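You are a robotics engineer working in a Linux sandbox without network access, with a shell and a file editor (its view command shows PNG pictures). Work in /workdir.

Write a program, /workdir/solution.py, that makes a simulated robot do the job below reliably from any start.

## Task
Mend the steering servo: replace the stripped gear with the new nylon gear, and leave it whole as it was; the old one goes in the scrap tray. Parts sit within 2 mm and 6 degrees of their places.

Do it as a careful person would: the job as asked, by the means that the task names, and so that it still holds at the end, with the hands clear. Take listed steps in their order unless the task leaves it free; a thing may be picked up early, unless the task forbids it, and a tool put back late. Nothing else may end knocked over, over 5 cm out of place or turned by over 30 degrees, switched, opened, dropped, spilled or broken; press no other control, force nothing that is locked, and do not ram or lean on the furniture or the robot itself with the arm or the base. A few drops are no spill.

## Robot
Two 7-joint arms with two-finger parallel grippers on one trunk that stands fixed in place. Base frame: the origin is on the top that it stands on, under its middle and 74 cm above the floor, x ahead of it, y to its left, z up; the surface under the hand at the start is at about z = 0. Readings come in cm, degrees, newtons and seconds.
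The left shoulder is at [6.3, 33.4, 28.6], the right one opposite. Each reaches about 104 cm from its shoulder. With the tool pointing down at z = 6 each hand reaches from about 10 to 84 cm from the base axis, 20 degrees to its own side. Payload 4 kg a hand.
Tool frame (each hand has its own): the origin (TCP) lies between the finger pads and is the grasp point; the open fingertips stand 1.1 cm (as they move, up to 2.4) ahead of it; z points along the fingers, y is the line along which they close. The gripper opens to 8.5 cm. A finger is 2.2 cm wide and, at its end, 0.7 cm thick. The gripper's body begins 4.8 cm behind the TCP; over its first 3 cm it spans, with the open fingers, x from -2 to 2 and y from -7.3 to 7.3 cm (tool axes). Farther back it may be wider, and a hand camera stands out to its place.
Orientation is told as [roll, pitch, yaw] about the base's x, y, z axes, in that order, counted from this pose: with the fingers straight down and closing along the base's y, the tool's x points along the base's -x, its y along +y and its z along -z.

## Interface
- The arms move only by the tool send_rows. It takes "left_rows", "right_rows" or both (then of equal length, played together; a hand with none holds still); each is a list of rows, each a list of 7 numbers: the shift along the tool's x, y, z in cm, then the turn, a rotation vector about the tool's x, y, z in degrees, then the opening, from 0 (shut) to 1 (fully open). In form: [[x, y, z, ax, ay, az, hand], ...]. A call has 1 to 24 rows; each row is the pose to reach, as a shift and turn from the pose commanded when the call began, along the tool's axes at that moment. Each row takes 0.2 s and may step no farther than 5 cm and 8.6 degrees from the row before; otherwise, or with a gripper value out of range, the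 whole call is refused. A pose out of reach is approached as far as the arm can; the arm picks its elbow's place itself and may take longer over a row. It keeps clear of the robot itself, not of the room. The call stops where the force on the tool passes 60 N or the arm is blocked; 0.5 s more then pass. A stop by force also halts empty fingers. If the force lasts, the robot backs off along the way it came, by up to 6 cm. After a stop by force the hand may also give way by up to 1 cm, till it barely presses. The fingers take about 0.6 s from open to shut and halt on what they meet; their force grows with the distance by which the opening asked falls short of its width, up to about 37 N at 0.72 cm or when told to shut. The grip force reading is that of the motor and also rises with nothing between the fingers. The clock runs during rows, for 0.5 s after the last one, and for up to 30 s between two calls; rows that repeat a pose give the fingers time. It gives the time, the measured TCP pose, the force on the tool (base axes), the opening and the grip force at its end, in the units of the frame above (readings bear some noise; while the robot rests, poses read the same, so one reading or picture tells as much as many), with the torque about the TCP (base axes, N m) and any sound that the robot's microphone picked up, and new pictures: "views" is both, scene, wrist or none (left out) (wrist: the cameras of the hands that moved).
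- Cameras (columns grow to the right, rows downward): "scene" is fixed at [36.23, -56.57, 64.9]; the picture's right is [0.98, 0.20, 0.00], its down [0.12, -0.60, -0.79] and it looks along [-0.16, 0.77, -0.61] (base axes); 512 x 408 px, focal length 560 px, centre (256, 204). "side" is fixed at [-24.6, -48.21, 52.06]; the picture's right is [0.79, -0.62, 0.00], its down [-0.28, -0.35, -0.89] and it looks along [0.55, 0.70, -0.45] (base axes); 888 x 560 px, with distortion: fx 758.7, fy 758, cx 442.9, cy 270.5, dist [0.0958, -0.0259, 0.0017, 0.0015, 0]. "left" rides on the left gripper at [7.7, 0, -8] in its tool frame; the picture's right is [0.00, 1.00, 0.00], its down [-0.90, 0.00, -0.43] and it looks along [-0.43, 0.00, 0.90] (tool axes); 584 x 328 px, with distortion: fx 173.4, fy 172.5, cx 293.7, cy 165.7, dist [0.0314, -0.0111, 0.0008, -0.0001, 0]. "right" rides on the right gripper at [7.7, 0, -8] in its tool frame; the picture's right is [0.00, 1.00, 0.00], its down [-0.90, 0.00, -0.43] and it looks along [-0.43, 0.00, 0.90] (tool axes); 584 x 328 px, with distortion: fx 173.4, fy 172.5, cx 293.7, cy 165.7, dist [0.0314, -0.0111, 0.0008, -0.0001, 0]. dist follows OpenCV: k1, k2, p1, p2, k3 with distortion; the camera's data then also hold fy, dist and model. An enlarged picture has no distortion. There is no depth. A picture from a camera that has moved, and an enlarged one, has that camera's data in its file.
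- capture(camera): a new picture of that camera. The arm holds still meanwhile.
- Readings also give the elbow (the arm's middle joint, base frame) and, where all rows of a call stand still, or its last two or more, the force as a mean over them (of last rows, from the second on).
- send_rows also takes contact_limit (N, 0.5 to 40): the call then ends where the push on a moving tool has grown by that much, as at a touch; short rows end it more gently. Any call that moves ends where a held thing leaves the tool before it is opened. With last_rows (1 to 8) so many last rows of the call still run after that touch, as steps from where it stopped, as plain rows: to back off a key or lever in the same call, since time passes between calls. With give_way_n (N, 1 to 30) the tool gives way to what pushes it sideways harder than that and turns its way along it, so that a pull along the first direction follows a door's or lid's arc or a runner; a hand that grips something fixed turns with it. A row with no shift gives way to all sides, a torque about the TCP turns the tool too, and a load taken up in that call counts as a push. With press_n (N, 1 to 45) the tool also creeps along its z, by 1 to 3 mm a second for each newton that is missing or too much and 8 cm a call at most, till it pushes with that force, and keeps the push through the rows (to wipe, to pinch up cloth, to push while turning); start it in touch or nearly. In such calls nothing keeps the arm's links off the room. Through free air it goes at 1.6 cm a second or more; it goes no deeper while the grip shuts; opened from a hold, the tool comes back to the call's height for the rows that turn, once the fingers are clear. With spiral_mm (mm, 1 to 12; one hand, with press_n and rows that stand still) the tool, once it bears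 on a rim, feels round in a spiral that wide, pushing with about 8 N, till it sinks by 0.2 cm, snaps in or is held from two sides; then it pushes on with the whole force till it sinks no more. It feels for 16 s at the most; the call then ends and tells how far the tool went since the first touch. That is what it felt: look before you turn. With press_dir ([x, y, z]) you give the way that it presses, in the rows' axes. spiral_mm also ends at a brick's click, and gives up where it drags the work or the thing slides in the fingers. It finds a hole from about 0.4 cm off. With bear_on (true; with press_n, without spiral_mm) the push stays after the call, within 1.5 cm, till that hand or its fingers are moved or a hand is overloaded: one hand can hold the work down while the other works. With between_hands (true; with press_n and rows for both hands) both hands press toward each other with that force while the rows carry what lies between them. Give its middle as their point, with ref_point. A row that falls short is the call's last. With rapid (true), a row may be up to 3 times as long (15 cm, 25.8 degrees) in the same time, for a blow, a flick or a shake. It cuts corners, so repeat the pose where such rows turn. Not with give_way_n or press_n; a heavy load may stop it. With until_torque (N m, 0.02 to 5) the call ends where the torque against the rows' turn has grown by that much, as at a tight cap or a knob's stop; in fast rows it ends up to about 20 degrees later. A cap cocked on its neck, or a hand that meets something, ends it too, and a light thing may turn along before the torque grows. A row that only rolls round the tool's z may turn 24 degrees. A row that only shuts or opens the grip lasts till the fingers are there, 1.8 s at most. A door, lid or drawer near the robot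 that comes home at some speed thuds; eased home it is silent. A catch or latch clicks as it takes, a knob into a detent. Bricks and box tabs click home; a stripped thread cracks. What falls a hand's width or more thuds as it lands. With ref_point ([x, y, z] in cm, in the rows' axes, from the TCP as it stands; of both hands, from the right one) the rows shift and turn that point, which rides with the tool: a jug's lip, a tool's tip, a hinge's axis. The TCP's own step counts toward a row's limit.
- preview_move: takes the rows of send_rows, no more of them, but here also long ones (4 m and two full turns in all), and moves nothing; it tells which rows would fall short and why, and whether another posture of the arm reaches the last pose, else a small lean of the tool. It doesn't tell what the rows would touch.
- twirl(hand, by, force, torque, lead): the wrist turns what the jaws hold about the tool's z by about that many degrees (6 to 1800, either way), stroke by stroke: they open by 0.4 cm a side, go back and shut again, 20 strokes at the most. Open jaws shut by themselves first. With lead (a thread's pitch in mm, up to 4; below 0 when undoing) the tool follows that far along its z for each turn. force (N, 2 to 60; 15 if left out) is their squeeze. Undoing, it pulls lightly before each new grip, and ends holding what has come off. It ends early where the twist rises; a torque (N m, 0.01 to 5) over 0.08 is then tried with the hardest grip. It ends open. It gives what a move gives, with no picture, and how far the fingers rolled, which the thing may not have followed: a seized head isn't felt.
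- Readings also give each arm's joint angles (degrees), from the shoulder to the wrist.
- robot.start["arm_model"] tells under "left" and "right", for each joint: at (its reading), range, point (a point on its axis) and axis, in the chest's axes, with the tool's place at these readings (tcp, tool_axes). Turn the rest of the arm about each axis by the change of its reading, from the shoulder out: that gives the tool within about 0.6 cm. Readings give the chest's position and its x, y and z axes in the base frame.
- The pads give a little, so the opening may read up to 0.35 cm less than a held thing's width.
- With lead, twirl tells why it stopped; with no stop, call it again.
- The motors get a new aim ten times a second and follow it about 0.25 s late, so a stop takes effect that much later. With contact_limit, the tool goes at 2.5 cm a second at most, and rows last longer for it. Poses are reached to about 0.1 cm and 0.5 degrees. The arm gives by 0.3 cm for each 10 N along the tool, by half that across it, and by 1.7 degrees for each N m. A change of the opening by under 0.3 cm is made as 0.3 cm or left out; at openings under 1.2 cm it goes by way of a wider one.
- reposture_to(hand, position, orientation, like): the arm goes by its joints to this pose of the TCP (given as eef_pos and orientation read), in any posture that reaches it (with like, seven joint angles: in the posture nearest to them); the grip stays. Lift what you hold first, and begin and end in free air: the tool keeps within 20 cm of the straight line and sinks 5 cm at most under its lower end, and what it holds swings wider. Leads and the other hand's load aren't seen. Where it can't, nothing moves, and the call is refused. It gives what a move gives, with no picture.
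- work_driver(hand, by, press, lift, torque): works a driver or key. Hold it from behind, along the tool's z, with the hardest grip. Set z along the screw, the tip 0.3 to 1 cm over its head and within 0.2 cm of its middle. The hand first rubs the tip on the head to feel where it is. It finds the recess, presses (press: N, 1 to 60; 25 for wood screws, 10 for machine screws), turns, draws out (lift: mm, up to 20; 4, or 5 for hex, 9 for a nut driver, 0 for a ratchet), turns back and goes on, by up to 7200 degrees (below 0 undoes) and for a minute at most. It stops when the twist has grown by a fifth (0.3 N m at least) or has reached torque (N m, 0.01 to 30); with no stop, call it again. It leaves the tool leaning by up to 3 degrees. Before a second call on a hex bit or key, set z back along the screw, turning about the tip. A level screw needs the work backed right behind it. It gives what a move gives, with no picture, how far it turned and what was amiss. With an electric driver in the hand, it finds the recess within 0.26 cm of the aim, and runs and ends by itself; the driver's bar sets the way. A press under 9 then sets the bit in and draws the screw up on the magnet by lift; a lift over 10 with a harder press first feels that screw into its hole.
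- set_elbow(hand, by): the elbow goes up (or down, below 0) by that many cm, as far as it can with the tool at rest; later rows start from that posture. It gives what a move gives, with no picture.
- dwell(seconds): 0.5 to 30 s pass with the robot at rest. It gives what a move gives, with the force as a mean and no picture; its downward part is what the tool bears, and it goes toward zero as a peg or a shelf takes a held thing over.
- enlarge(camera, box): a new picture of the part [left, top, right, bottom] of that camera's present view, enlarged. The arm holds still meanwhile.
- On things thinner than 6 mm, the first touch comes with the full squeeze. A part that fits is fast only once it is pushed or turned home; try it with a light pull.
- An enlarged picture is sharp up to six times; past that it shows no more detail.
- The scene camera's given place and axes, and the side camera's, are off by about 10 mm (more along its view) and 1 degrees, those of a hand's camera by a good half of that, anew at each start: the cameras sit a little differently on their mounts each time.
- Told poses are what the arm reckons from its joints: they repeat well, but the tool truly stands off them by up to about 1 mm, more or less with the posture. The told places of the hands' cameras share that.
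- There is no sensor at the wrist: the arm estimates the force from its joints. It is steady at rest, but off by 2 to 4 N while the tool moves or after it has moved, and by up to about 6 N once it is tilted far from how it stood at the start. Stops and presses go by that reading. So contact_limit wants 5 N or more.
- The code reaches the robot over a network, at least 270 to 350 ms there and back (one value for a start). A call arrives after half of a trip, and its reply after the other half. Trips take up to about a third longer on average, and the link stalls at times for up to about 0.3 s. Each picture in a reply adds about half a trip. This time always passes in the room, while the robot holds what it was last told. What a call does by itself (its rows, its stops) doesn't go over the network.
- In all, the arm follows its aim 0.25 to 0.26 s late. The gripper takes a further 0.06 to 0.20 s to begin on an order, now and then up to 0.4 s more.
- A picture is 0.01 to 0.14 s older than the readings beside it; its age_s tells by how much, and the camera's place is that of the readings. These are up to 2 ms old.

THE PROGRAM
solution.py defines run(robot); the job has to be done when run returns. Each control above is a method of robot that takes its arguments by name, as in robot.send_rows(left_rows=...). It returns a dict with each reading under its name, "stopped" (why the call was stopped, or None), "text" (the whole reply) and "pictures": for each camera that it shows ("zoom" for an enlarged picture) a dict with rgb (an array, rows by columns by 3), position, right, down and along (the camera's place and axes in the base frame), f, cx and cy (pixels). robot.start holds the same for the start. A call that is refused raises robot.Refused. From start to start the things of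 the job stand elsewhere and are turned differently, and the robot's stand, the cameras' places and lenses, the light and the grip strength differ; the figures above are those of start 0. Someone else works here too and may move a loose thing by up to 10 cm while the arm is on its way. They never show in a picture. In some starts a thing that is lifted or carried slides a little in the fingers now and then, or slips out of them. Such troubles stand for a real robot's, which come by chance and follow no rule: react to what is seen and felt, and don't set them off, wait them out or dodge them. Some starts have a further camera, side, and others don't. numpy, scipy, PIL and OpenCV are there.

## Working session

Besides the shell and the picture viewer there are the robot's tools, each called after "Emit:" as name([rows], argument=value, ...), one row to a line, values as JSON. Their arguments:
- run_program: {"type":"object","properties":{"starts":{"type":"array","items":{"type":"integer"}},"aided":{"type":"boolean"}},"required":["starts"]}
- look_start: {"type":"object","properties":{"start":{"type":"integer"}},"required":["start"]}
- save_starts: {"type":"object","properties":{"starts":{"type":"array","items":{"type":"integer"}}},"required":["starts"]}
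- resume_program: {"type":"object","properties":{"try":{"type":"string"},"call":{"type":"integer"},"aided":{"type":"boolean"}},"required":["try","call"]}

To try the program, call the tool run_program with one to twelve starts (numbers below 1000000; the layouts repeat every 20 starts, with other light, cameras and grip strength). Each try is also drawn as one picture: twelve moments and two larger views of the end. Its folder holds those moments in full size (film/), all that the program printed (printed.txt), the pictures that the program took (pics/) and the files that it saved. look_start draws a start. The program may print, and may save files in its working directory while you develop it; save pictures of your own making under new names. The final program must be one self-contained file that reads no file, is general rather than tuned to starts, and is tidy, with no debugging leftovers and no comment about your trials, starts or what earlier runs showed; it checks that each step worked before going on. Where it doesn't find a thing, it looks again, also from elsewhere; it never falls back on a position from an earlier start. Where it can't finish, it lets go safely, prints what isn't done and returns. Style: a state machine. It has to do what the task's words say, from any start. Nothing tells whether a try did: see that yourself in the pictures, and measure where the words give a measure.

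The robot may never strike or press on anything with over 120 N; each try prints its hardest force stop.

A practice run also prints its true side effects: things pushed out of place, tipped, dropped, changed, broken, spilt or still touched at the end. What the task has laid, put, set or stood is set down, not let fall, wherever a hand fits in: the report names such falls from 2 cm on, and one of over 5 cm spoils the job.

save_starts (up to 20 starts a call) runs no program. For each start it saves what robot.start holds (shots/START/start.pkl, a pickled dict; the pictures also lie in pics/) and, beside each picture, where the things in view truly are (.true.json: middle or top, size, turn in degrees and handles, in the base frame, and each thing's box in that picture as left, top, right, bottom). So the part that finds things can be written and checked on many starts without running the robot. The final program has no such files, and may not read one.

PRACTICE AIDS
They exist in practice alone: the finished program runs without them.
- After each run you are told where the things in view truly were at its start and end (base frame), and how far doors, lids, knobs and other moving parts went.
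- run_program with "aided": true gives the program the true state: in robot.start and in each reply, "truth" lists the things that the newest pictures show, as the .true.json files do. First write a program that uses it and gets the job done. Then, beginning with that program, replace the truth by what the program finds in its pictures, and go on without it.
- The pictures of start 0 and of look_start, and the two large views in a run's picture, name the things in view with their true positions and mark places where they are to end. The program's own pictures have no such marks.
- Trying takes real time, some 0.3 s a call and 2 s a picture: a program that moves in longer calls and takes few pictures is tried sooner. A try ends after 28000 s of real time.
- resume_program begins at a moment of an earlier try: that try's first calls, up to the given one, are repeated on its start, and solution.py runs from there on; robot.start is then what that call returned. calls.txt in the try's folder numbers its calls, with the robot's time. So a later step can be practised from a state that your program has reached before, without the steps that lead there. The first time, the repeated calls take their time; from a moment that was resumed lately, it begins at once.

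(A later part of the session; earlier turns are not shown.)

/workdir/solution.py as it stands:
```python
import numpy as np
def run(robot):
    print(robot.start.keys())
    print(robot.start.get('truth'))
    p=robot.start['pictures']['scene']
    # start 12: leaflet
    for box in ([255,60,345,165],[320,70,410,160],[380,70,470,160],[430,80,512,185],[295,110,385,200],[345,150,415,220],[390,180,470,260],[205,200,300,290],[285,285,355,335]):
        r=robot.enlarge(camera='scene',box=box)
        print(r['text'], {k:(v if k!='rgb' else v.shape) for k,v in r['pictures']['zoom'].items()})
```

Emit:
run_program(starts=[14], aided=true)

```text
start 14: the program ran to its end; ended at 5 s after 9 calls; force stops 0; side effects: none; picture: runs/002_start14/film.png
truly, at the start (base frame, cm): steering servo middle [29.3, 2.9, 4.2], turned -129.0 degrees; nylon gear middle [11.8, 3.9, 0.8], turned 175.0 degrees; gear cover middle [29.4, 3.0, 6.5], turned -129.0 degrees; blue servo horn middle [28.2, 1.6, 8.5], turned -129.0 degrees; scrap tray top [24.4, -11.9, 1.5], turned -52.0 degrees; leaflet middle [46.1, -13.6, 13.3], turned -135.0 degrees; teal club t-shirt middle [62.4, 36.8, 4.3], its own corners (two of the hem, then the upper outer ends) [[70.8, 46.1, 0.9], [62.2, 34.3, 0.2], [61.9, 51.2, 0.3], [72.7, 38.2, 0.1]], the middle of its top edge [51.2, 29.7, 1.1], 13% lying open; scrap tray middle [24.4, -11.9, 2.4], turned -52.0 degrees; repair board middle [28.9, 0.7, 1.4], turned -137.0 degrees
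truly, at the end (base frame, cm): steering servo middle [29.3, 2.9, 4.2], turned -129.0 degrees; nylon gear middle [11.8, 3.9, 0.8], turned 175.0 degrees; gear cover middle [29.4, 3.0, 6.5], turned -129.0 degrees; blue servo horn middle [28.2, 1.6, 8.5], turned -129.0 degrees; scrap tray top [24.4, -11.9, 1.5], turned -52.0 degrees; leaflet middle [46.1, -13.6, 13.3], turned -135.0 degrees; teal club t-shirt middle [62.4, 36.8, 4.3], its own corners (two of the hem, then the upper outer ends) [[70.8, 46.1, 0.9], [62.2, 34.3, 0.2], [61.9, 51.2, 0.3], [72.7, 38.2, 0.1]], the middle of its top edge [51.2, 29.7, 1.1], 13% lying open; scrap tray middle [24.4, -11.9, 2.4], turned -52.0 degrees; repair board middle [28.9, 0.7, 1.4], turned -137.0 degrees
1857.6, 'cx': 85.0, 'cy': 559.5, 'age_s': 0.032, 'rgb': (408, 512, 3)}
4.53 times; it has an f, cx and cy of its own {'position': array([-26.38,  12.45,  76.86]), 'right': array([-0.1592, -0.9872,  0.    ]), 'down': array([-0.7608,  0.1227, -0.6373]), 'along': array([ 0.6291, -0.1015, -0.7706]), 'f': 2167.2, 'cx': -238.1, 'cy': 607.5, 'age_s': 0.052, 'rgb': (408, 512, 3)}
4.53 times; it has an f, cx and cy of its own {'position': array([-26.38,  12.45,  76.86]), 'right': array([-0.1592, -0.9872,  0.    ]), 'down': array([-0.7608,  0.1227, -0.6373]), 'along': array([ 0.6291, -0.1015, -0.7706]), 'f': 2167.2, 'cx': -510.1, 'cy': 607.5, 'age_s': 0.03, 'rgb': (408, 512, 3)}
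3.89 times; it has an f, cx and cy of its own {'position': array([-26.38,  12.45,  76.86]), 'right': array([-0.1592, -0.9872,  0.    ]), 'down': array([-0.7608,  0.1227, -0.6373]), 'along': array([ 0.6291, -0.1015, -0.7706]), 'f': 1857.6, 'cx': -482.7, 'cy': 481.8, 'age_s': 0.024, 'rgb': (408, 512, 3)}
4.53 times; it has an f, cx and cy of its own {'position': array([-26.38,  12.45,  76.86]), 'right': array([-0.1592, -0.9872,  0.    ]), 'down': array([-0.7608,  0.1227, -0.6373]), 'along': array([ 0.6291, -0.1015, -0.7706]), 'f': 2167.2, 'cx': -124.8, 'cy': 426.1, 'age_s': 0.031, 'rgb': (408, 512, 3)}
5.83 times; it has an f, cx and cy of its own {'position': array([-26.38,  12.45,  76.86]), 'right': array([-0.1592, -0.9872,  0.    ]), 'down': array([-0.7608,  0.1227, -0.6373]), 'along': array([ 0.6291, -0.1015, -0.7706]), 'f': 2786.5, 'cx': -466.7, 'cy': 314.7, 'age_s': 0.039, 'rgb': (408, 512, 3)}
5.10 times; it has an f, cx and cy of its own {'position': array([-26.38,  12.45,  76.86]), 'right': array([-0.1592, -0.9872,  0.    ]), 'down': array([-0.7608,  0.1227, -0.6373]), 'along': array([ 0.6291, -0.1015, -0.7706]), 'f': 2438.2, 'cx': -631.4, 'cy': 122.4, 'age_s': 0.04, 'rgb': (408, 512, 3)}
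4.53 times; it has an f, cx and cy of its own {'position': array([-26.38,  12.45,  76.86]), 'right': array([-0.1592, -0.9872,  0.    ]), 'down': array([-0.7608,  0.1227, -0.6373]), 'along': array([ 0.6291, -0.1015, -0.7706]), 'f': 2167.2, 'cx': 271.9, 'cy': 18.1, 'age_s': 0.054, 'rgb': (408, 512, 3)}
7.31 times; it has an f, cx and cy of its own {'position': array([-26.38,  12.45,  76.86]), 'right': array([-0.1592, -0.9872,  0.    ]), 'down': array([-0.7608,  0.1227, -0.6373]), 'along': array([ 0.6291, -0.1015, -0.7706]), 'f': 3496.7, 'cx': -212.1, 'cy': -571.3, 'age_s': 0.025, 'rgb': (408, 512, 3)}
```

```bash
cd /workdir; ls -R runs | head -60; cat > dev/mont.py <<'EOF'
import sys, cv2, numpy as np, glob, os
def mont(files,out,cols=3,w=None):
    ims=[cv2.imread(f) for f in files]
    H=max(i.shape[0] for i in ims); W=max(i.shape[1] for i in ims)
    o=[]
    for f,i in zip(files,ims):
        c=np.zeros((H,W,3),np.uint8); c[:i.shape[0],:i.shape[1]]=i
        if w: c=cv2.resize(c,(w,int(H*w/W)),interpolation=cv2.INTER_AREA if w<W else cv2.INTER_CUBIC)
        cv2.putText(c,os.path.basename(f)[:-4],(4,14),0,0.45,(0,255,0),1)
        o.append(c)
    while len(o)%cols: o.append(np.zeros_like(o[0]))
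    cv2.imwrite(out,np.vstack([np.hstack(o[k:k+cols]) for k in range(0,len(o),cols)]))
if __name__=='__main__':
    out=sys.argv[1]; cols=int(sys.argv[2]); w=int(sys.argv[3])
    mont(sys.argv[4:],out,cols,w or None)
EOF
python3 dev/mont.py dev/a.png 3 0 runs/002_start14/pics/*zoom*.png; head -c 2500 runs/002_start14/printed.txt
```

```text
runs:
002_start14

runs/002_start14:
calls.txt
film
film.png
pics
printed.txt
solution.py

runs/002_start14/film:
00_0s.png
01_0s.png
02_0s.png
03_0s.png
04_0s.png
05_0s.png
06_5s.png
07_5s.png
08_5s.png
09_5s.png
10_5s.png
11_5s.png

runs/002_start14/pics:
000_left.json
000_left.png
000_right.json
000_right.png
000_scene.json
000_scene.png
000_side.json
000_side.png
001_zoom.json
001_zoom.png
002_zoom.json
002_zoom.png
003_zoom.json
003_zoom.png
004_zoom.json
004_zoom.png
005_zoom.json
005_zoom.png
006_zoom.json
006_zoom.png
007_zoom.json
007_zoom.png
008_zoom.json
008_zoom.png
009_zoom.json
009_zoom.png
dict_keys(['stopped', 'text', 't', 'left_eef_pos', 'left_orientation', 'left_contact_force', 'left_moment', 'left_grip_width', 'left_grasp_force', 'left_joint angles', 'left_elbow', 'right_eef_pos', 'right_orientation', 'right_contact_force', 'right_moment', 'right_grip_width', 'right_grasp_force', 'right_joint angles', 'right_elbow', 'chest position', 'chest axes', 'truth', 'pictures', 'arm_model'])
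[{'name': 'steering servo', 'centre': [29.3, 2.9, 4.2], 'size': [11.6, 7.2, 6.2], 'yaw': -129.0, 'tilt': 0, 'foot_top_z': [1.1, 7.3]}, {'name': 'nylon gear', 'centre': [11.8, 3.9, 0.8], 'size': [2.3, 2.3, 1.6], 'yaw': 175.0, 'tilt': 0, 'foot_top_z': [0.0, 1.6]}, {'name': 'gear cover', 'centre': [29.4, 3.0, 6.5], 'size': [8.0, 3.5, 2.5], 'yaw': -129.0, 'tilt': 0, 'foot_top_z': [5.2, 7.7]}, {'name': 'blue servo horn', 'centre': [28.2, 1.6, 8.5], 'size': [2.6, 2.6, 1.3], 'yaw': -129.0, 'tilt': 0, 'foot_top_z': [7.9, 9.2]}, {'name': 'scrap tray', 'top': [24.4, -11.9, 1.5], 'size': [7.6, 6.0], 'yaw': -52.0}, {'name': 'leaflet', 'centre': [46.1, -13.6, 13.3], 'size': [42.0, 19.3, 26.5], 'yaw': -135.0, 'tilt': 0, 'foot_top_z': [0.0, 26.5]}, {'name': 'teal club t-shirt', 'centre': [62.4, 36.8, 4.3], 'corners': [[50.2, 31.4, 0.5], [61.0, 25.8, 5.4], [75.4, 39.9, 0.4], [59.2, 50.9, 0.2]], 'top_z': 12.9, 'own_corners': [[70.8, 46.1, 0.9], [62.2, 34.3, 0.2], [61.9, 51.2, 0.3], [72.7, 38.2, 0.1]], 'lies_open': 0.13, 'neck': [51.2, 29.7, 1.1]}, {'name': 'scrap tray', 'centre': [24.4, -11.9, 2.4], 'size': [8.5, 7.0, 2.6], 'yaw': -52.0, 'tilt': 0, 'foot_top_z': [1.1, 3.7]}, {'name': 'repair board', 'centre': [28.9, 0.7, 1.4], 'size': [44.0, 19.0, 2.7], 'yaw': -137.0, 'tilt': 0, 'foot_top_z': [0.0, 2.7]}]
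3.89 times; it has an f, cx and cy of its own {'position': array([-26.38,  12.45,  76.86]), 'right': array([-0.1592, -0.9872,  0.    ]), 'down': array([-0.7608,  0.1227, -0.6373]), 'along': array([ 0.6291, -0.1015, -0.7706]), 'f': 1857.6, 'cx': 85.0, 'cy': 559.5, 'age_s': 0.032, 'rgb': (408, 512, 3)}
4.53 times; it has an f, cx and cy of its own {'position': array([-26.38,  12.45,  76.86]), 'right': array([-0.1592, -0.9872,  0.    ]), 'down': array([-0.7608,  0.1227, -0.6373]), 'along': array([ 0.6291, -0.1015, -0.7706]), 'f': 2167.2, 'cx': -238.1, 'cy': 607.5, 'age_s': 0.052, 'rgb': (408, 512, 3)}
4.53 times; it has an f, cx and cy of its own {'position': array([-26.38,  12.45,  76.86]), 'right': array([-0.1592, -0.9872,  0.    ]), 'down': array([-0.7608,  0.1227, -0.6373]),
```

View /workdir/dev/a.png

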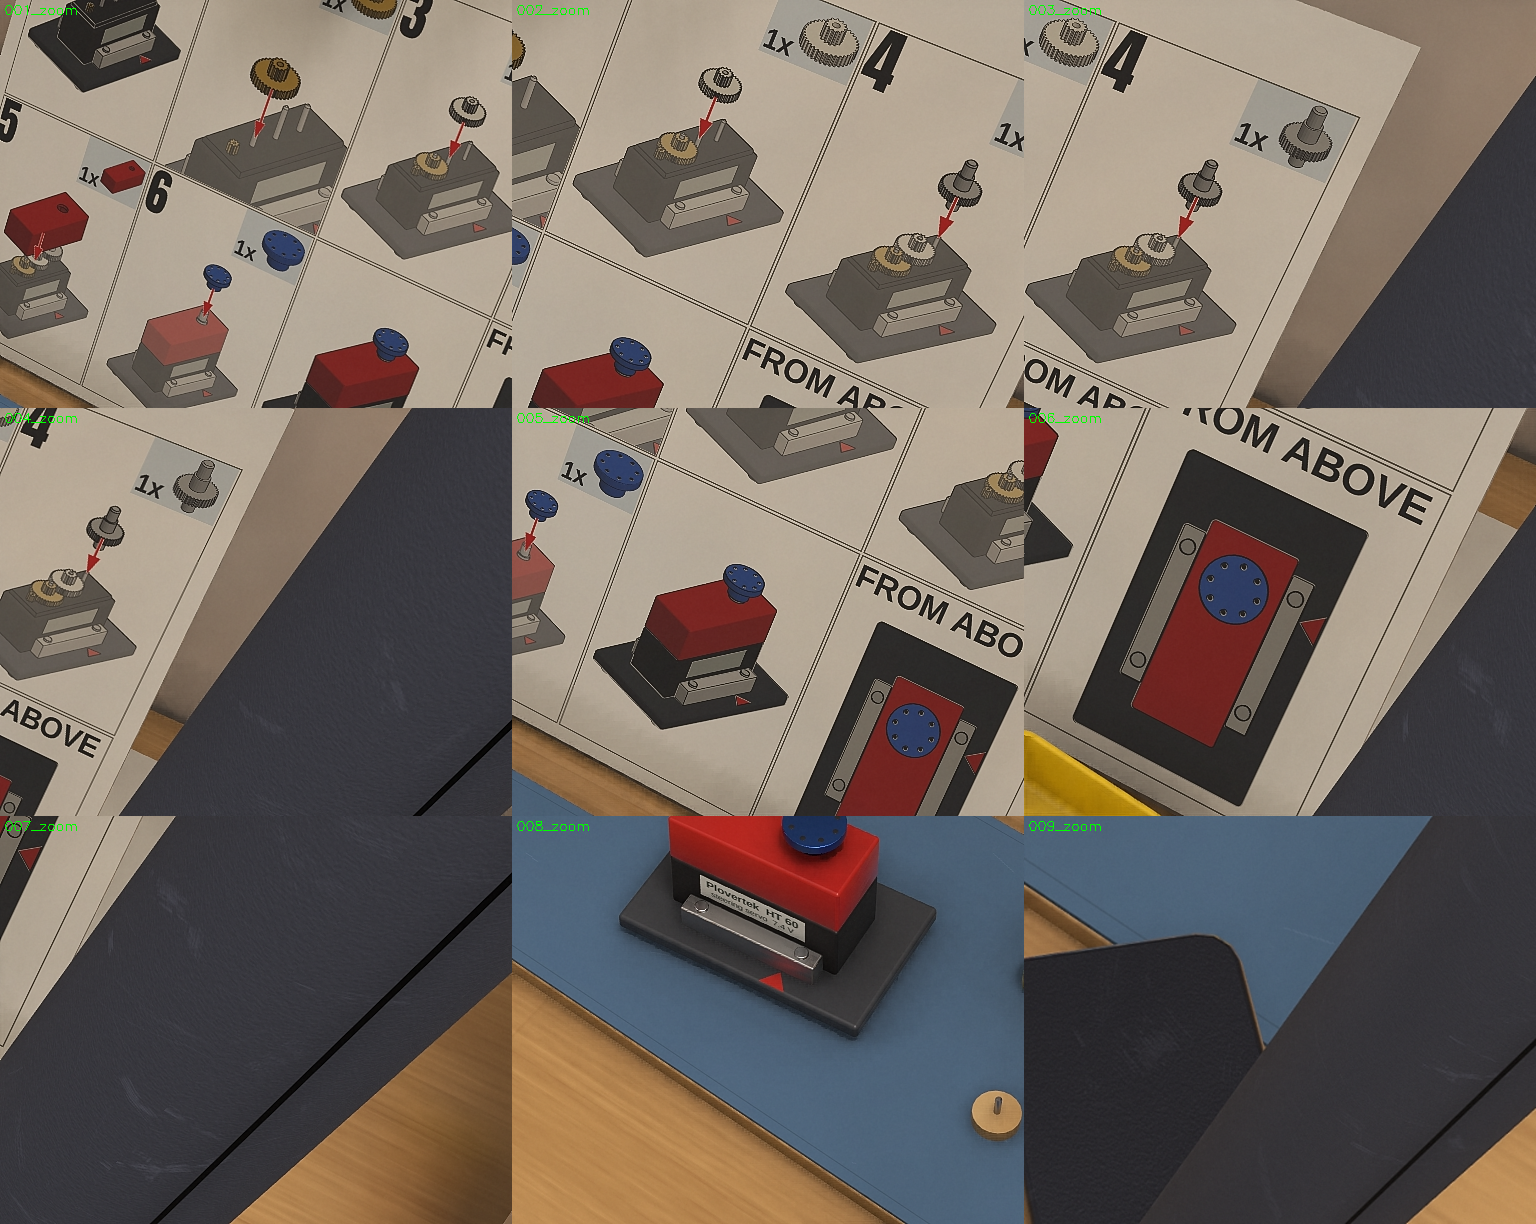

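```bash
cd /workdir; cat > dev/lib0.py <<'EOF'
import numpy as np, cv2, pickle
from scipy.spatial.transform import Rotation as Rot
R0=np.diag([-1.,1.,-1.])
def rot(yaw,pitch=0,roll=0): return Rot.from_euler('xyz',[roll,pitch,yaw],degrees=True).as_matrix()@R0
def unit(a): return np.array([np.cos(np.radians(a)),np.sin(np.radians(a)),0.])
class Arm:
    def __init__(s,robot,side):
        s.r=robot; s.side=side; s.last=robot.start; s.grip=1.0; s.log=[]
    def take(s,r):
        if s.side+'_eef_pos' in r: s.last=r
        return r
    @property
    def p(s): return np.array(s.last[s.side+'_eef_pos'])
    @property
    def R(s):
        o=s.last[s.side+'_orientation']; return rot(o[2],o[1],o[0])
    def g(s,k): return s.last[s.side+'_'+k]
    def say(s,tag=''):
        print(tag,'t',s.last['t'],'p',s.g('eef_pos'),'o',s.g('orientation'),'F',s.g('contact_force'),'M',s.g('moment'),'w',s.g('grip_width'),s.g('grasp_force'),'j',s.g('joint angles'),'stop',s.last['stopped'])
        extra=[l for l in s.last['text'].split('\n') if not l.startswith(('t:','left_','right_','chest'))]
        if extra: print('     ',extra)
    def rows(s,rows,**kw):
        return s.take(s.r.send_rows(**{s.side+'_rows':[[float(x) for x in r] for r in rows]},**kw))
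    def go(s,p=None,R=None,grip=None,step=3.0,turn=8.0,hold=1,**kw):
        p=s.p if p is None else np.array(p,float); R=s.R if R is None else R
        if grip is not None: s.grip=grip
        while True:
            d=s.R.T@(p-s.p); w=Rot.from_matrix(s.R.T@R).as_rotvec(degrees=True)
            n=max(1,int(np.ceil(max(np.linalg.norm(d)/step,np.linalg.norm(w)/turn))))
            m=min(n,24-hold)
            rows=[[*(d*k/n),*(w*k/n),s.grip] for k in range(1,m+1)]
            if m==n: rows+= [rows[-1]]*hold
            r=s.rows(rows,**kw)
            if m==n or r['stopped']: return r
    def fine(s,p,R,**kw):
        s.go(p,R,**kw)
        for i in range(2):
            if np.linalg.norm(s.p-p)<0.02: break
            s.go(p,R)
    def jaws(s,w,n=2):
        s.grip=w/8.5
        return s.rows([[0,0,0,0,0,0,s.grip]]*n)
    def shot(s,cam=None):
        cam=cam or s.side
        r=s.r.capture(camera=cam); return r['pictures'][cam]
    def zoom(s,pic,X,k=5,cam=None):
        u,v=proj(pic,X); H,W=pic['rgb'].shape[:2]; w,h=W/k/2,H/k/2
        u=np.clip(u,w,W-w); v=np.clip(v,h,H-h)
        r=s.r.enlarge(camera=cam or s.side,box=[int(u-w),int(v-h),int(u+w),int(v+h)])
        return r['pictures']['zoom']
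def proj(pic,X):
    d=np.array(X,float)-pic['position']; z=d@pic['along']
    return pic['cx']+pic['f']*(d@pic['right'])/z, pic['cy']+pic.get('fy',pic['f'])*(d@pic['down'])/z
def truth(r,name):
    for t in r.get('truth',[]):
        if t['name']==name and 'centre' in t: return t
EOF
cat > dev/t1.py <<'EOF'
def run(robot):
    a=Arm(robot,'left'); st=robot.start
    horn=truth(st,'blue servo horn'); yaw=horn['yaw']; H=np.array(horn['centre']); cov=np.array(truth(st,'gear cover')['centre'])
    R=rot(yaw)
    a.go([*H[:2],28],R); a.say('above')
    a.shot()
    a.fine(np.array([*H[:2],13]),R); a.say('near')
    pic=a.shot(); a.zoom(pic,cov,2.5); z=a.zoom(pic,H,6)
    print({k:(v if k!='rgb' else v.shape) for k,v in z.items()})
    print({k:(v if k!='rgb' else v.shape) for k,v in pic.items()})
    a.jaws(4.0); a.say('4')
    a.fine(np.array([*H[:2],10.6]),R,step=1); a.say('at horn')
    a.jaws(1.5,3); a.say('grip')
    pic=a.shot(); a.zoom(pic,H,4)
    sc=a.shot('scene'); a.zoom(sc,H,6,'scene')
    for k in range(8):
        a.rows([[0,0,-0.15,0,0,0,a.grip]]*3); a.say('pull')
    a.go(a.p+[0,0,3],step=1); a.say('up')
    pic=a.shot(); a.zoom(pic,H+[0,0,1],3)
    a.zoom(sc,H,6,'scene')
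    print(a.r.capture(camera='scene').get('truth'))
EOF
cat dev/lib0.py dev/t1.py > solution.py
```

```text
(no output)
```

Emit:
run_program(starts=[0], aided=true)

```text
start 0: the program ran to its end; ended at 35 s after 30 calls; force stops 0; side effects: sv horn is still touched; picture: runs/003_start0/film.png
truly, at the start (base frame, cm): steering servo middle [27.2, 9.8, 4.2], turned -100.0 degrees; nylon gear middle [23.6, -11.6, 1.9], turned -4.0 degrees; gear cover middle [27.3, 10.0, 6.5], turned -100.0 degrees; blue servo horn middle [26.9, 8.1, 8.5], turned -100.0 degrees; scrap tray top [14.4, -2.9, 1.1], turned -15.0 degrees; leaflet middle [50.9, 12.0, 13.3], turned -94.0 degrees; teal club t-shirt middle [28.2, 60.2, 4.3], its own corners (two of the hem, then the upper outer ends) [[27.5, 72.7, 0.9], [29.8, 58.2, 0.2], [17.6, 69.9, 0.3], [34.4, 68.4, 0.1]], the middle of its top edge [25.3, 47.2, 1.1], 13% lying open; repair board middle [25.9, 6.4, 1.4], turned -86.0 degrees
truly, at the end (base frame, cm): steering servo middle [27.2, 9.8, 4.2], turned -100.0 degrees; nylon gear middle [23.6, -11.6, 1.9], turned -4.0 degrees; output gear middle [26.9, 8.1, 7.1], turned -100.0 degrees; gear cover middle [27.3, 10.0, 6.5], turned -100.0 degrees; blue servo horn middle [27.0, 8.1, 12.7], turned -100.0 degrees; scrap tray top [14.0, -3.3, 1.1], turned -10.0 degrees; repair board middle [25.9, 6.4, 1.4], turned -86.0 degrees; scrap tray middle [13.8, -3.3, 2.0], turned -10.0 degrees; leaflet middle [50.9, 12.0, 13.3], turned -94.0 degrees
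 j [71.8, 21.7, 28.7, 125.7, -18.0, 36.6, -110.2] stop None
      ["left joints allow a turn about the tool's z of: [360.0, -120.0]"]
pull t 27.1 p [26.88, 8.1, 11.35] o [-0.4, -0.2, -100.0] F [-0.2, 1.5, -0.6] M [-0.12, -0.19, -0.1] w 2.56 33.4 j [72.0, 21.5, 28.9, 125.6, -17.7, 37.0, -110.4] stop None
      ["left joints allow a turn about the tool's z of: [360.0, -120.0]"]
pull t 28.6 p [26.89, 8.1, 11.45] o [-0.4, -0.2, -100.0] F [-0.8, 1.0, -1.4] M [-0.11, -0.23, -0.25] w 2.56 34.6 j [72.1, 21.3, 29.0, 125.5, -17.6, 37.1, -110.5] stop None
      ["left joints allow a turn about the tool's z of: [360.0, -120.0]"]
pull t 30.0 p [26.86, 8.13, 11.66] o [-0.4, -0.2, -100.1] F [-1.0, 1.1, -0.8] M [-0.23, -0.23, -0.11] w 2.56 33.9 j [72.2, 21.1, 29.1, 125.4, -17.3, 37.5, -110.8] stop None
      ["left joints allow a turn about the tool's z of: [360.0, -120.0]"]
pull t 31.4 p [26.88, 8.07, 11.74] o [-0.4, -0.2, -100.1] F [-0.6, 0.6, -1.1] M [-0.08, -0.13, 0.04] w 2.56 34.5 j [72.4, 21.0, 29.2, 125.2, -17.2, 37.8, -111.0] stop None
      ["left joints allow a turn about the tool's z of: [360.0, -120.0]"]
up t 33.1 p [26.92, 8.13, 14.78] o [-0.4, -0.2, -100.1] F [-0.7, 0.4, -1.2] M [-0.21, -0.07, -0.32] w 2.56 33.8 j [74.5, 17.0, 31.3, 122.8, -13.3, 43.5, -114.6] stop None
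      ["left joints allow a turn about the tool's z of: [360.0, -130.0]"]
[{'name': 'steering servo', 'centre': [27.2, 9.8, 4.2], 'size': [11.6, 7.2, 6.2], 'yaw': -100.0, 'tilt': 0, 'foot_top_z': [1.1, 7.3]}, {'name': 'nylon gear', 'centre': [23.6, -11.6, 1.9], 'size': [2.3, 2.3, 1.6], 'yaw': -4.0, 'tilt': 0, 'foot_top_z': [1.1, 2.7]}, {'name': 'output gear', 'centre': [26.9, 8.1, 7.1], 'size': [2.3, 2.3, 3.3], 'yaw': -100.0, 'tilt': 0, 'foot_top_z': [5.5, 8.8]}, {'name': 'gear cover', 'centre': [27.3, 10.0, 6.5], 'size': [8.0, 3.5, 2.5], 'yaw': -100.0, 'tilt': 0, 'foot_top_z': [5.2, 7.7]}, {'name': 'blue servo horn', 'centre': [27.0, 8.1, 12.7], 'size': [2.6, 2.6, 1.3], 'yaw': -100.0, 'tilt': 0, 'foot_top_z': [12.1, 13.4]}, {'name': 'scrap tray', 'top': [14.0, -3.3, 1.1], 'size': [7.6, 6.0], 'yaw': -10.0}, {'name': 'repair board', 'centre': [25.9, 6.4, 1.4], 'size': [44.0, 19.0, 2.7], 'yaw': -86.0, 'tilt': 0, 'foot_top_z': [0.0, 2.7]}, {'name': 'scrap tray', 'centre': [13.8, -3.3, 2.0], 'size': [8.5, 7.0, 2.6], 'yaw': -10.0, 'tilt': 8, 'foot_top_z': [0.0, 3.9]}, {'name': 'leaflet', 'centre': [50.9, 12.0, 13.3], 'size': [42.0, 19.3, 26.5], 'yaw': -94.0, 'tilt': 0, 'foot_top_z': [0.0, 26.5]}]
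```

```bash
cd /workdir; grep -v "joints allow" runs/003_start0/printed.txt | cut -c1-420 | head -24; ls runs/003_start0/pics/*.png; python3 dev/mont.py dev/a.png 3 0 $(ls runs/003_start0/pics/*.png | grep -v 000_ | head -12)
```

```text
above t 3.5 p [26.84, 8.07, 28.03] o [0.0, 0.0, -99.9] F [0.0, 0.3, -0.1] M [-0.11, 0.03, -0.11] w 8.52 0.1 j [78.9, 4.1, 31.3, 108.0, -2.3, 68.5, -126.9] stop None
near t 8.9 p [26.98, 8.07, 13.0] o [0.0, 0.1, -100.0] F [-1.3, 0.8, 0.4] M [-0.29, -0.26, -0.04] w 8.52 0.0 j [74.0, 19.4, 30.6, 124.3, -15.2, 39.9, -113.0] stop None
{'position': array([28.32, 15.55, 21.01]), 'right': array([ 0.9846, -0.1747,  0.0019]), 'down': array([-0.1586, -0.889 ,  0.4295]), 'along': array([-0.0734, -0.4231, -0.903 ]), 'f': 1028.6, 'cx': 304.7, 'cy': 63.8, 'age_s': 0.04, 'rgb': (327, 584, 3)}
{'position': array([28.32, 15.55, 21.  ]), 'right': array([ 0.9847, -0.1747,  0.0017]), 'down': array([-0.1585, -0.8891,  0.4293]), 'along': array([-0.0734, -0.423 , -0.9031]), 'f': 173.4, 'cx': 293.7, 'cy': 165.7, 'fy': 172.5, 'dist': array([ 0.0314, -0.0111,  0.0008, -0.0001,  0.    ]), 'model': 'radial', 'age_s': 0.023, 'rgb': (328, 584, 3)}
4 t 12.0 p [26.98, 8.06, 13.0] o [0.0, 0.1, -99.5] F [-1.1, 0.3, 0.4] M [-0.02, -0.18, -0.25] w 4.0 0.0 j [74.1, 19.3, 30.8, 124.3, -15.2, 39.9, -113.5] stop None
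at horn t 16.1 p [26.89, 8.1, 10.6] o [-0.4, -0.2, -100.1] F [-1.0, -0.4, 1.0] M [0.01, -0.26, -0.12] w 4.0 0.0 j [71.3, 22.5, 28.2, 126.1, -18.7, 35.5, -109.5] stop None
grip t 17.9 p [26.88, 8.1, 10.59] o [-0.4, -0.2, -100.0] F [-1.0, -0.3, 1.1] M [-0.01, -0.25, -0.11] w 2.56 34.7 j [71.3, 22.5, 28.2, 126.1, -18.8, 35.5, -109.5] stop None
pull t 21.3 p [26.89, 8.09, 10.69] o [-0.4, -0.2, -100.0] F [-0.6, -0.1, -0.1] M [-0.06, -0.18, -0.09] w 2.56 34.5 j [71.4, 22.4, 28.2, 126.0, -18.6, 35.7, -109.6] stop None
pull t 22.8 p [26.89, 8.11, 10.88] o [-0.4, -0.2, -100.0] F [-1.4, 0.3, -1.2] M [-0.21, -0.27, -0.11] w 2.56 34.7 j [71.6, 22.1, 28.4, 125.9, -18.4, 36.1, -109.8] stop None
pull t 24.2 p [26.89, 8.08, 10.95] o [-0.4, -0.2, -100.0] F [-1.4, -0.1, -1.1] M [-0.03, -0.45, 0.03] w 2.56 34.3 j [71.6, 22.0, 28.5, 125.8, -18.2, 36.3, -109.9] stop None
pull t 25.7 p [26.88, 8.11, 11.15] o [-0.4, -0.2, -100.0] F [0.1, 0.9, -0.4] M [0.09, -0.12, -0.13] w 2.56 34.1 j [71.8, 21.7, 28.7, 125.7, -18.0, 36.6, -110.2] stop None
pull t 27.1 p [26.88, 8.1, 11.35] o [-0.4, -0.2, -100.0] F [-0.2, 1.5, -0.6] M [-0.12, -0.19, -0.1] w 2.56 33.4 j [72.0, 21.5, 28.9, 125.6, -17.7, 37.0, -110.4] stop None
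pull t 28.6 p [26.89, 8.1, 11.45] o [-0.4, -0.2, -100.0] F [-0.8, 1.0, -1.4] M [-0.11, -0.23, -0.25] w 2.56 34.6 j [72.1, 21.3, 29.0, 125.5, -17.6, 37.1, -110.5] stop None
pull t 30.0 p [26.86, 8.13, 11.66] o [-0.4, -0.2, -100.1] F [-1.0, 1.1, -0.8] M [-0.23, -0.23, -0.11] w 2.56 33.9 j [72.2, 21.1, 29.1, 125.4, -17.3, 37.5, -110.8] stop None
pull t 31.4 p [26.88, 8.07, 11.74] o [-0.4, -0.2, -100.1] F [-0.6, 0.6, -1.1] M [-0.08, -0.13, 0.04] w 2.56 34.5 j [72.4, 21.0, 29.2, 125.2, -17.2, 37.8, -111.0] stop None
up t 33.1 p [26.92, 8.13, 14.78] o [-0.4, -0.2, -100.1] F [-0.7, 0.4, -1.2] M [-0.21, -0.07, -0.32] w 2.56 33.8 j [74.5, 17.0, 31.3, 122.8, -13.3, 43.5, -114.6] stop None
[{'name': 'steering servo', 'centre': [27.2, 9.8, 4.2], 'size': [11.6, 7.2, 6.2], 'yaw': -100.0, 'tilt': 0, 'foot_top_z': [1.1, 7.3]}, {'name': 'nylon gear', 'centre': [23.6, -11.6, 1.9], 'size': [2.3, 2.3, 1.6], 'yaw': -4.0, 'tilt': 0, 'foot_top_z': [1.1, 2.7]}, {'name': 'output gear', 'centre': [26.9, 8.1, 7.1], 'size': [2.3, 2.3, 3.3], 'yaw': -100.0, 'tilt': 0, 'foot_top_z': [5.5, 8.8]}, {'name': 'gear cover', 'ce
runs/003_start0/pics/000_left.png
runs/003_start0/pics/000_right.png
runs/003_start0/pics/000_scene.png
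runs/003_start0/pics/000_side.png
runs/003_start0/pics/002_left.png
runs/003_start0/pics/007_left.png
runs/003_start0/pics/008_zoom.png
runs/003_start0/pics/009_zoom.png
runs/003_start0/pics/017_left.png
runs/003_start0/pics/018_zoom.png
runs/003_start0/pics/019_scene.png
runs/003_start0/pics/020_zoom.png
runs/003_start0/pics/032_left.png
runs/003_start0/pics/033_zoom.png
runs/003_start0/pics/034_zoom.png
runs/003_start0/pics/035_scene.png
```

View /workdir/dev/a.png

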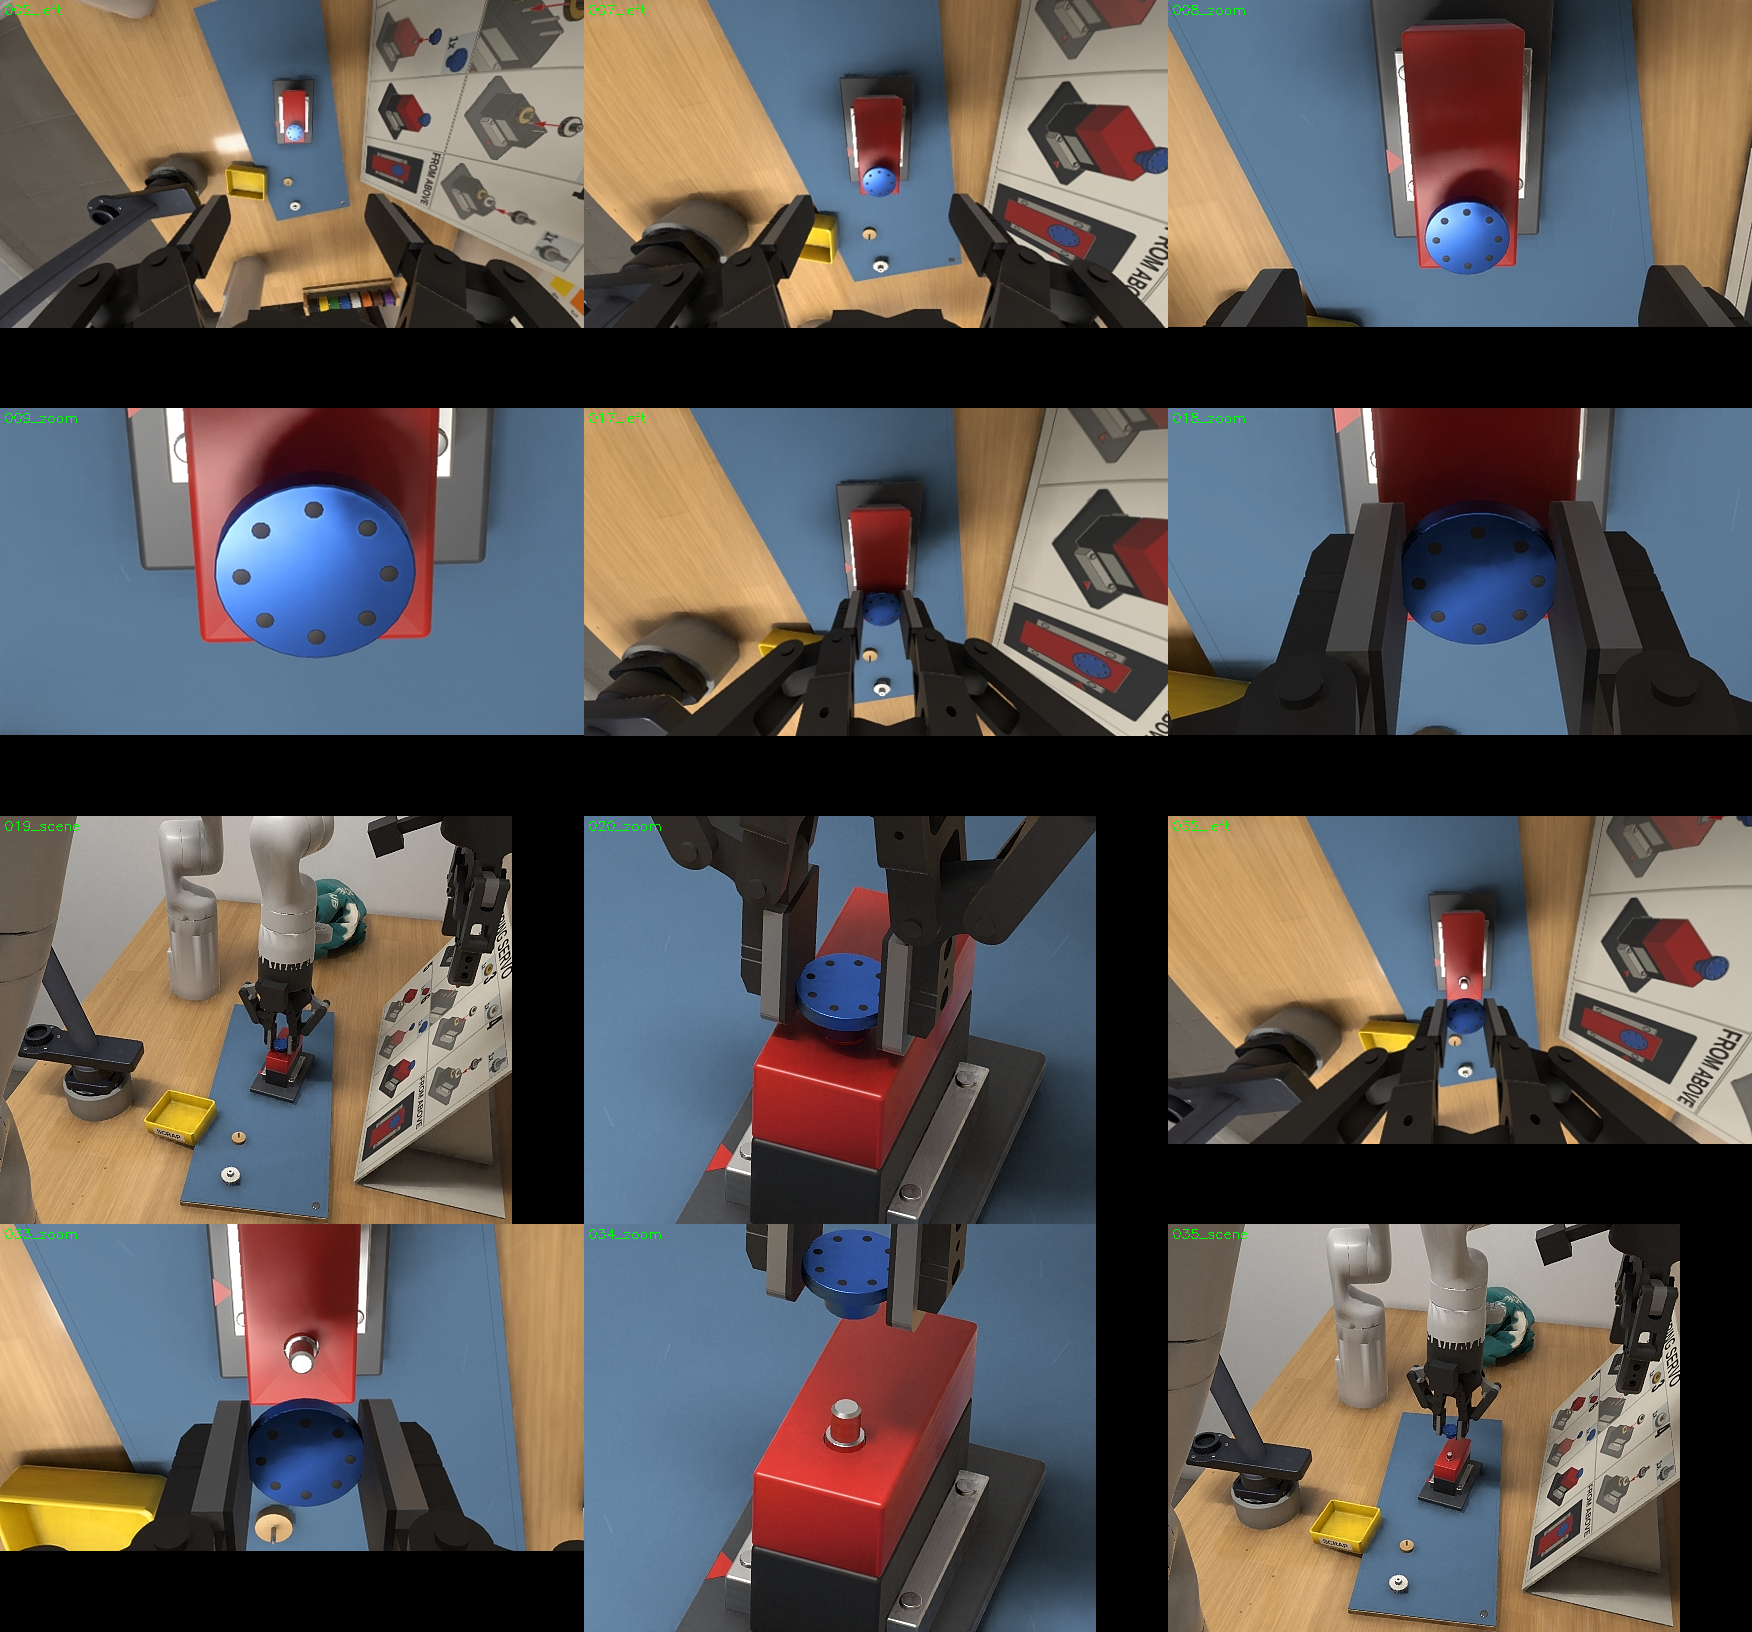

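```bash
cd /workdir; sed -i "s/if not l.startswith(('t:','left_','right_','chest'))/if not l.startswith(('t:','left_','right_','chest')) and 'joints allow' not in l/" dev/lib0.py; cat > dev/t2.py <<'EOF'
def tr(robot):
    for t in robot.capture(camera='scene').get('truth'):
        if t['name'] not in ('leaflet','teal club t-shirt','repair board','scrap tray'): print('   ',t)
def run(robot):
    a=Arm(robot,'left'); st=robot.start
    horn=truth(st,'blue servo horn'); yaw=horn['yaw']; H=np.array(horn['centre']); cov=np.array(truth(st,'gear cover')['centre'])
    R=rot(yaw); sc=st['pictures']['scene']
    a.go([*H[:2],28],R,grip=4/8.5)
    a.fine(np.array([*H[:2],10.6]),R)
    a.jaws(1.5,3); a.say('grip')
    a.go(a.p+[0,0,4],step=1); a.say('up')
    P=np.array([21,16,0.])
    a.go(P+[0,0,14.6]); a.go(P+[0,0,4.6]); a.say()
    a.go(P+[0,0,3.6],step=0.1,contact_limit=5); a.say('down')
    a.jaws(4); a.go(P+[0,0,14]); tr(robot)
    a.go([*cov[:2],14],R,grip=5.5/8.5)
    a.fine(np.array([*cov[:2],8.0]),R)
    a.jaws(2.5,3); a.say('grip cover')
    pic=a.shot(); a.zoom(pic,cov,2.2)
    for k in range(4):
        a.rows([[0,0,-0.2,0,0,0,a.grip]]*2); a.say('pull')
    a.go(a.p+[0,0,5],step=1); a.say('up'); pic=a.shot(); a.zoom(pic,cov+[0,0,3],2.2); a.zoom(sc,H,5,'scene')
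    P=np.array([27,22.5,0.])
    a.go(P+[0,0,14]); a.go(P+[0,0,4.6]); a.say()
    a.go(P+[0,0,3.2],step=0.1,contact_limit=5); a.say('down')
    a.jaws(5.5); a.go(P+[0,0,14]); 
    a.go([*H[:2],14],R,grip=1); tr(robot)
    a.fine(np.array([*H[:2],11.5]),R)
    pic=a.shot(); a.zoom(pic,cov,3); a.zoom(pic,cov,6); a.zoom(sc,cov,8,'scene'); a.zoom(st['pictures']['side'],cov,10,'side')
    a.fine(np.array([*cov[:2],11.5]),rot(yaw-90))
    pic=a.shot(); a.zoom(pic,cov,3);a.zoom(pic,cov,6)
EOF
cat dev/lib0.py dev/t2.py > solution.py
```

```text
(no output)
```

Emit:
run_program(starts=[0], aided=true)

```text
start 0: the program ran to its end; ended at 68 s after 48 calls; force stops 0; side effects: none; picture: runs/004_start0/film.png
truly, at the start (base frame, cm): steering servo middle [27.2, 9.8, 4.2], turned -100.0 degrees; nylon gear middle [23.6, -11.6, 1.9], turned -4.0 degrees; gear cover middle [27.3, 10.0, 6.5], turned -100.0 degrees; blue servo horn middle [26.9, 8.1, 8.5], turned -100.0 degrees; scrap tray top [14.4, -2.9, 1.1], turned -15.0 degrees; leaflet middle [50.9, 12.0, 13.3], turned -94.0 degrees; teal club t-shirt middle [28.2, 60.2, 4.3], its own corners (two of the hem, then the upper outer ends) [[27.5, 72.7, 0.9], [29.8, 58.2, 0.2], [17.6, 69.9, 0.3], [34.4, 68.4, 0.1]], the middle of its top edge [25.3, 47.2, 1.1], 13% lying open; repair board middle [25.9, 6.4, 1.4], turned -86.0 degrees
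truly, at the end (base frame, cm): steering servo middle [27.2, 9.8, 4.2], turned -100.0 degrees; brass gear middle [27.5, 11.5, 6.0], turned -100.0 degrees; nylon gear middle [23.6, -11.6, 1.9], turned -4.0 degrees; output gear middle [26.9, 8.1, 7.1], turned -100.0 degrees; gear cover middle [27.0, 22.4, 2.4], turned -100.0 degrees; blue servo horn middle [21.2, 15.8, 1.8], turned -99.0 degrees; stripped gear middle [27.2, 9.8, 6.3], turned -100.0 degrees; scrap tray top [13.8, -3.4, 1.1], turned -8.0 degrees; repair board middle [25.9, 6.4, 1.4], turned -86.0 degrees; scrap tray middle [13.7, -3.4, 1.9], turned -8.0 degrees; leaflet middle [50.9, 12.0, 13.3], turned -94.0 degrees
31.2, -156.3] stop None
pull t 34.0 p [27.22, 10.04, 7.99] o [-0.5, 0.2, -99.7] F [-2.9, -0.9, -2.8] M [-0.12, -0.17, -0.06] w 3.48 32.1 j [23.0, 28.2, -31.4, 127.9, 28.0, 31.1, -156.3] stop None
pull t 35.2 p [27.28, 10.09, 8.33] o [-0.5, 0.2, -99.6] F [-3.1, 0.8, -0.6] M [-0.08, -0.37, 0.0] w 3.48 31.0 j [22.6, 27.8, -31.8, 127.7, 27.5, 31.6, -155.8] stop None
      ['heard: pop']
pull t 36.5 p [27.29, 10.04, 8.59] o [-0.4, 0.2, -99.6] F [-1.8, 0.4, -1.8] M [-0.16, -0.4, 0.01] w 3.48 32.0 j [22.3, 27.4, -32.1, 127.6, 27.2, 32.1, -155.4] stop None
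pull t 37.6 p [27.31, 10.06, 8.75] o [-0.4, 0.2, -99.6] F [-0.6, 0.0, -1.3] M [0.02, -0.15, -0.23] w 3.48 32.1 j [22.1, 27.1, -32.4, 127.5, 26.8, 32.4, -155.1] stop None
up t 39.9 p [27.29, 10.06, 13.79] o [-0.4, 0.2, -99.6] F [-1.2, 0.4, -1.5] M [-0.19, -0.21, -0.09] w 3.48 31.7 j [16.6, 20.5, -38.0, 123.6, 18.6, 41.9, -147.3] stop None
 t 45.3 p [27.02, 22.44, 4.61] o [-0.4, 0.2, -99.6] F [0.0, -0.6, -0.4] M [0.17, -0.28, 0.12] w 3.48 32.2 j [13.6, 27.0, -16.6, 143.7, 35.3, 13.1, -143.6] stop None
down t 48.1 p [27.03, 22.44, 3.89] o [-0.4, 0.2, -99.6] F [-0.3, -1.2, 0.6] M [-0.05, -0.08, -0.01] w 3.48 31.6 j [16.1, 28.3, -13.5, 144.1, 36.7, 10.8, -144.7] stop stopped in row 10 (left hand): the force on the tool changed by as much as was asked; the commanded pose now lies on the row's line, as far along as the tool got
      ["stopped in row 10 (left hand): the force on the tool changed by as much as was asked; the commanded pose now lies on the row's line, as far along as the tool got"]
    {'name': 'steering servo', 'centre': [27.2, 9.8, 4.2], 'size': [11.6, 7.2, 6.2], 'yaw': -100.0, 'tilt': 0, 'foot_top_z': [1.1, 7.3]}
    {'name': 'brass gear', 'centre': [27.5, 11.5, 6.0], 'size': [2.3, 2.3, 1.0], 'yaw': -100.0, 'tilt': 0, 'foot_top_z': [5.5, 6.5]}
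    {'name': 'nylon gear', 'centre': [23.6, -11.6, 1.9], 'size': [2.3, 2.3, 1.6], 'yaw': -4.0, 'tilt': 0, 'foot_top_z': [1.1, 2.7]}
    {'name': 'output gear', 'centre': [26.9, 8.1, 7.1], 'size': [2.3, 2.3, 3.3], 'yaw': -100.0, 'tilt': 0, 'foot_top_z': [5.5, 8.8]}
    {'name': 'gear cover', 'centre': [27.0, 22.4, 2.4], 'size': [8.0, 3.5, 2.5], 'yaw': -100.0, 'tilt': 0, 'foot_top_z': [1.1, 3.6]}
    {'name': 'blue servo horn', 'centre': [21.2, 15.8, 1.8], 'size': [2.6, 2.6, 1.3], 'yaw': -99.0, 'tilt': 0, 'foot_top_z': [1.1, 2.4]}
    {'name': 'stripped gear', 'centre': [27.2, 9.8, 6.3], 'size': [2.3, 2.3, 1.6], 'yaw': -100.0, 'tilt': 0, 'foot_top_z': [5.5, 7.1]}
```

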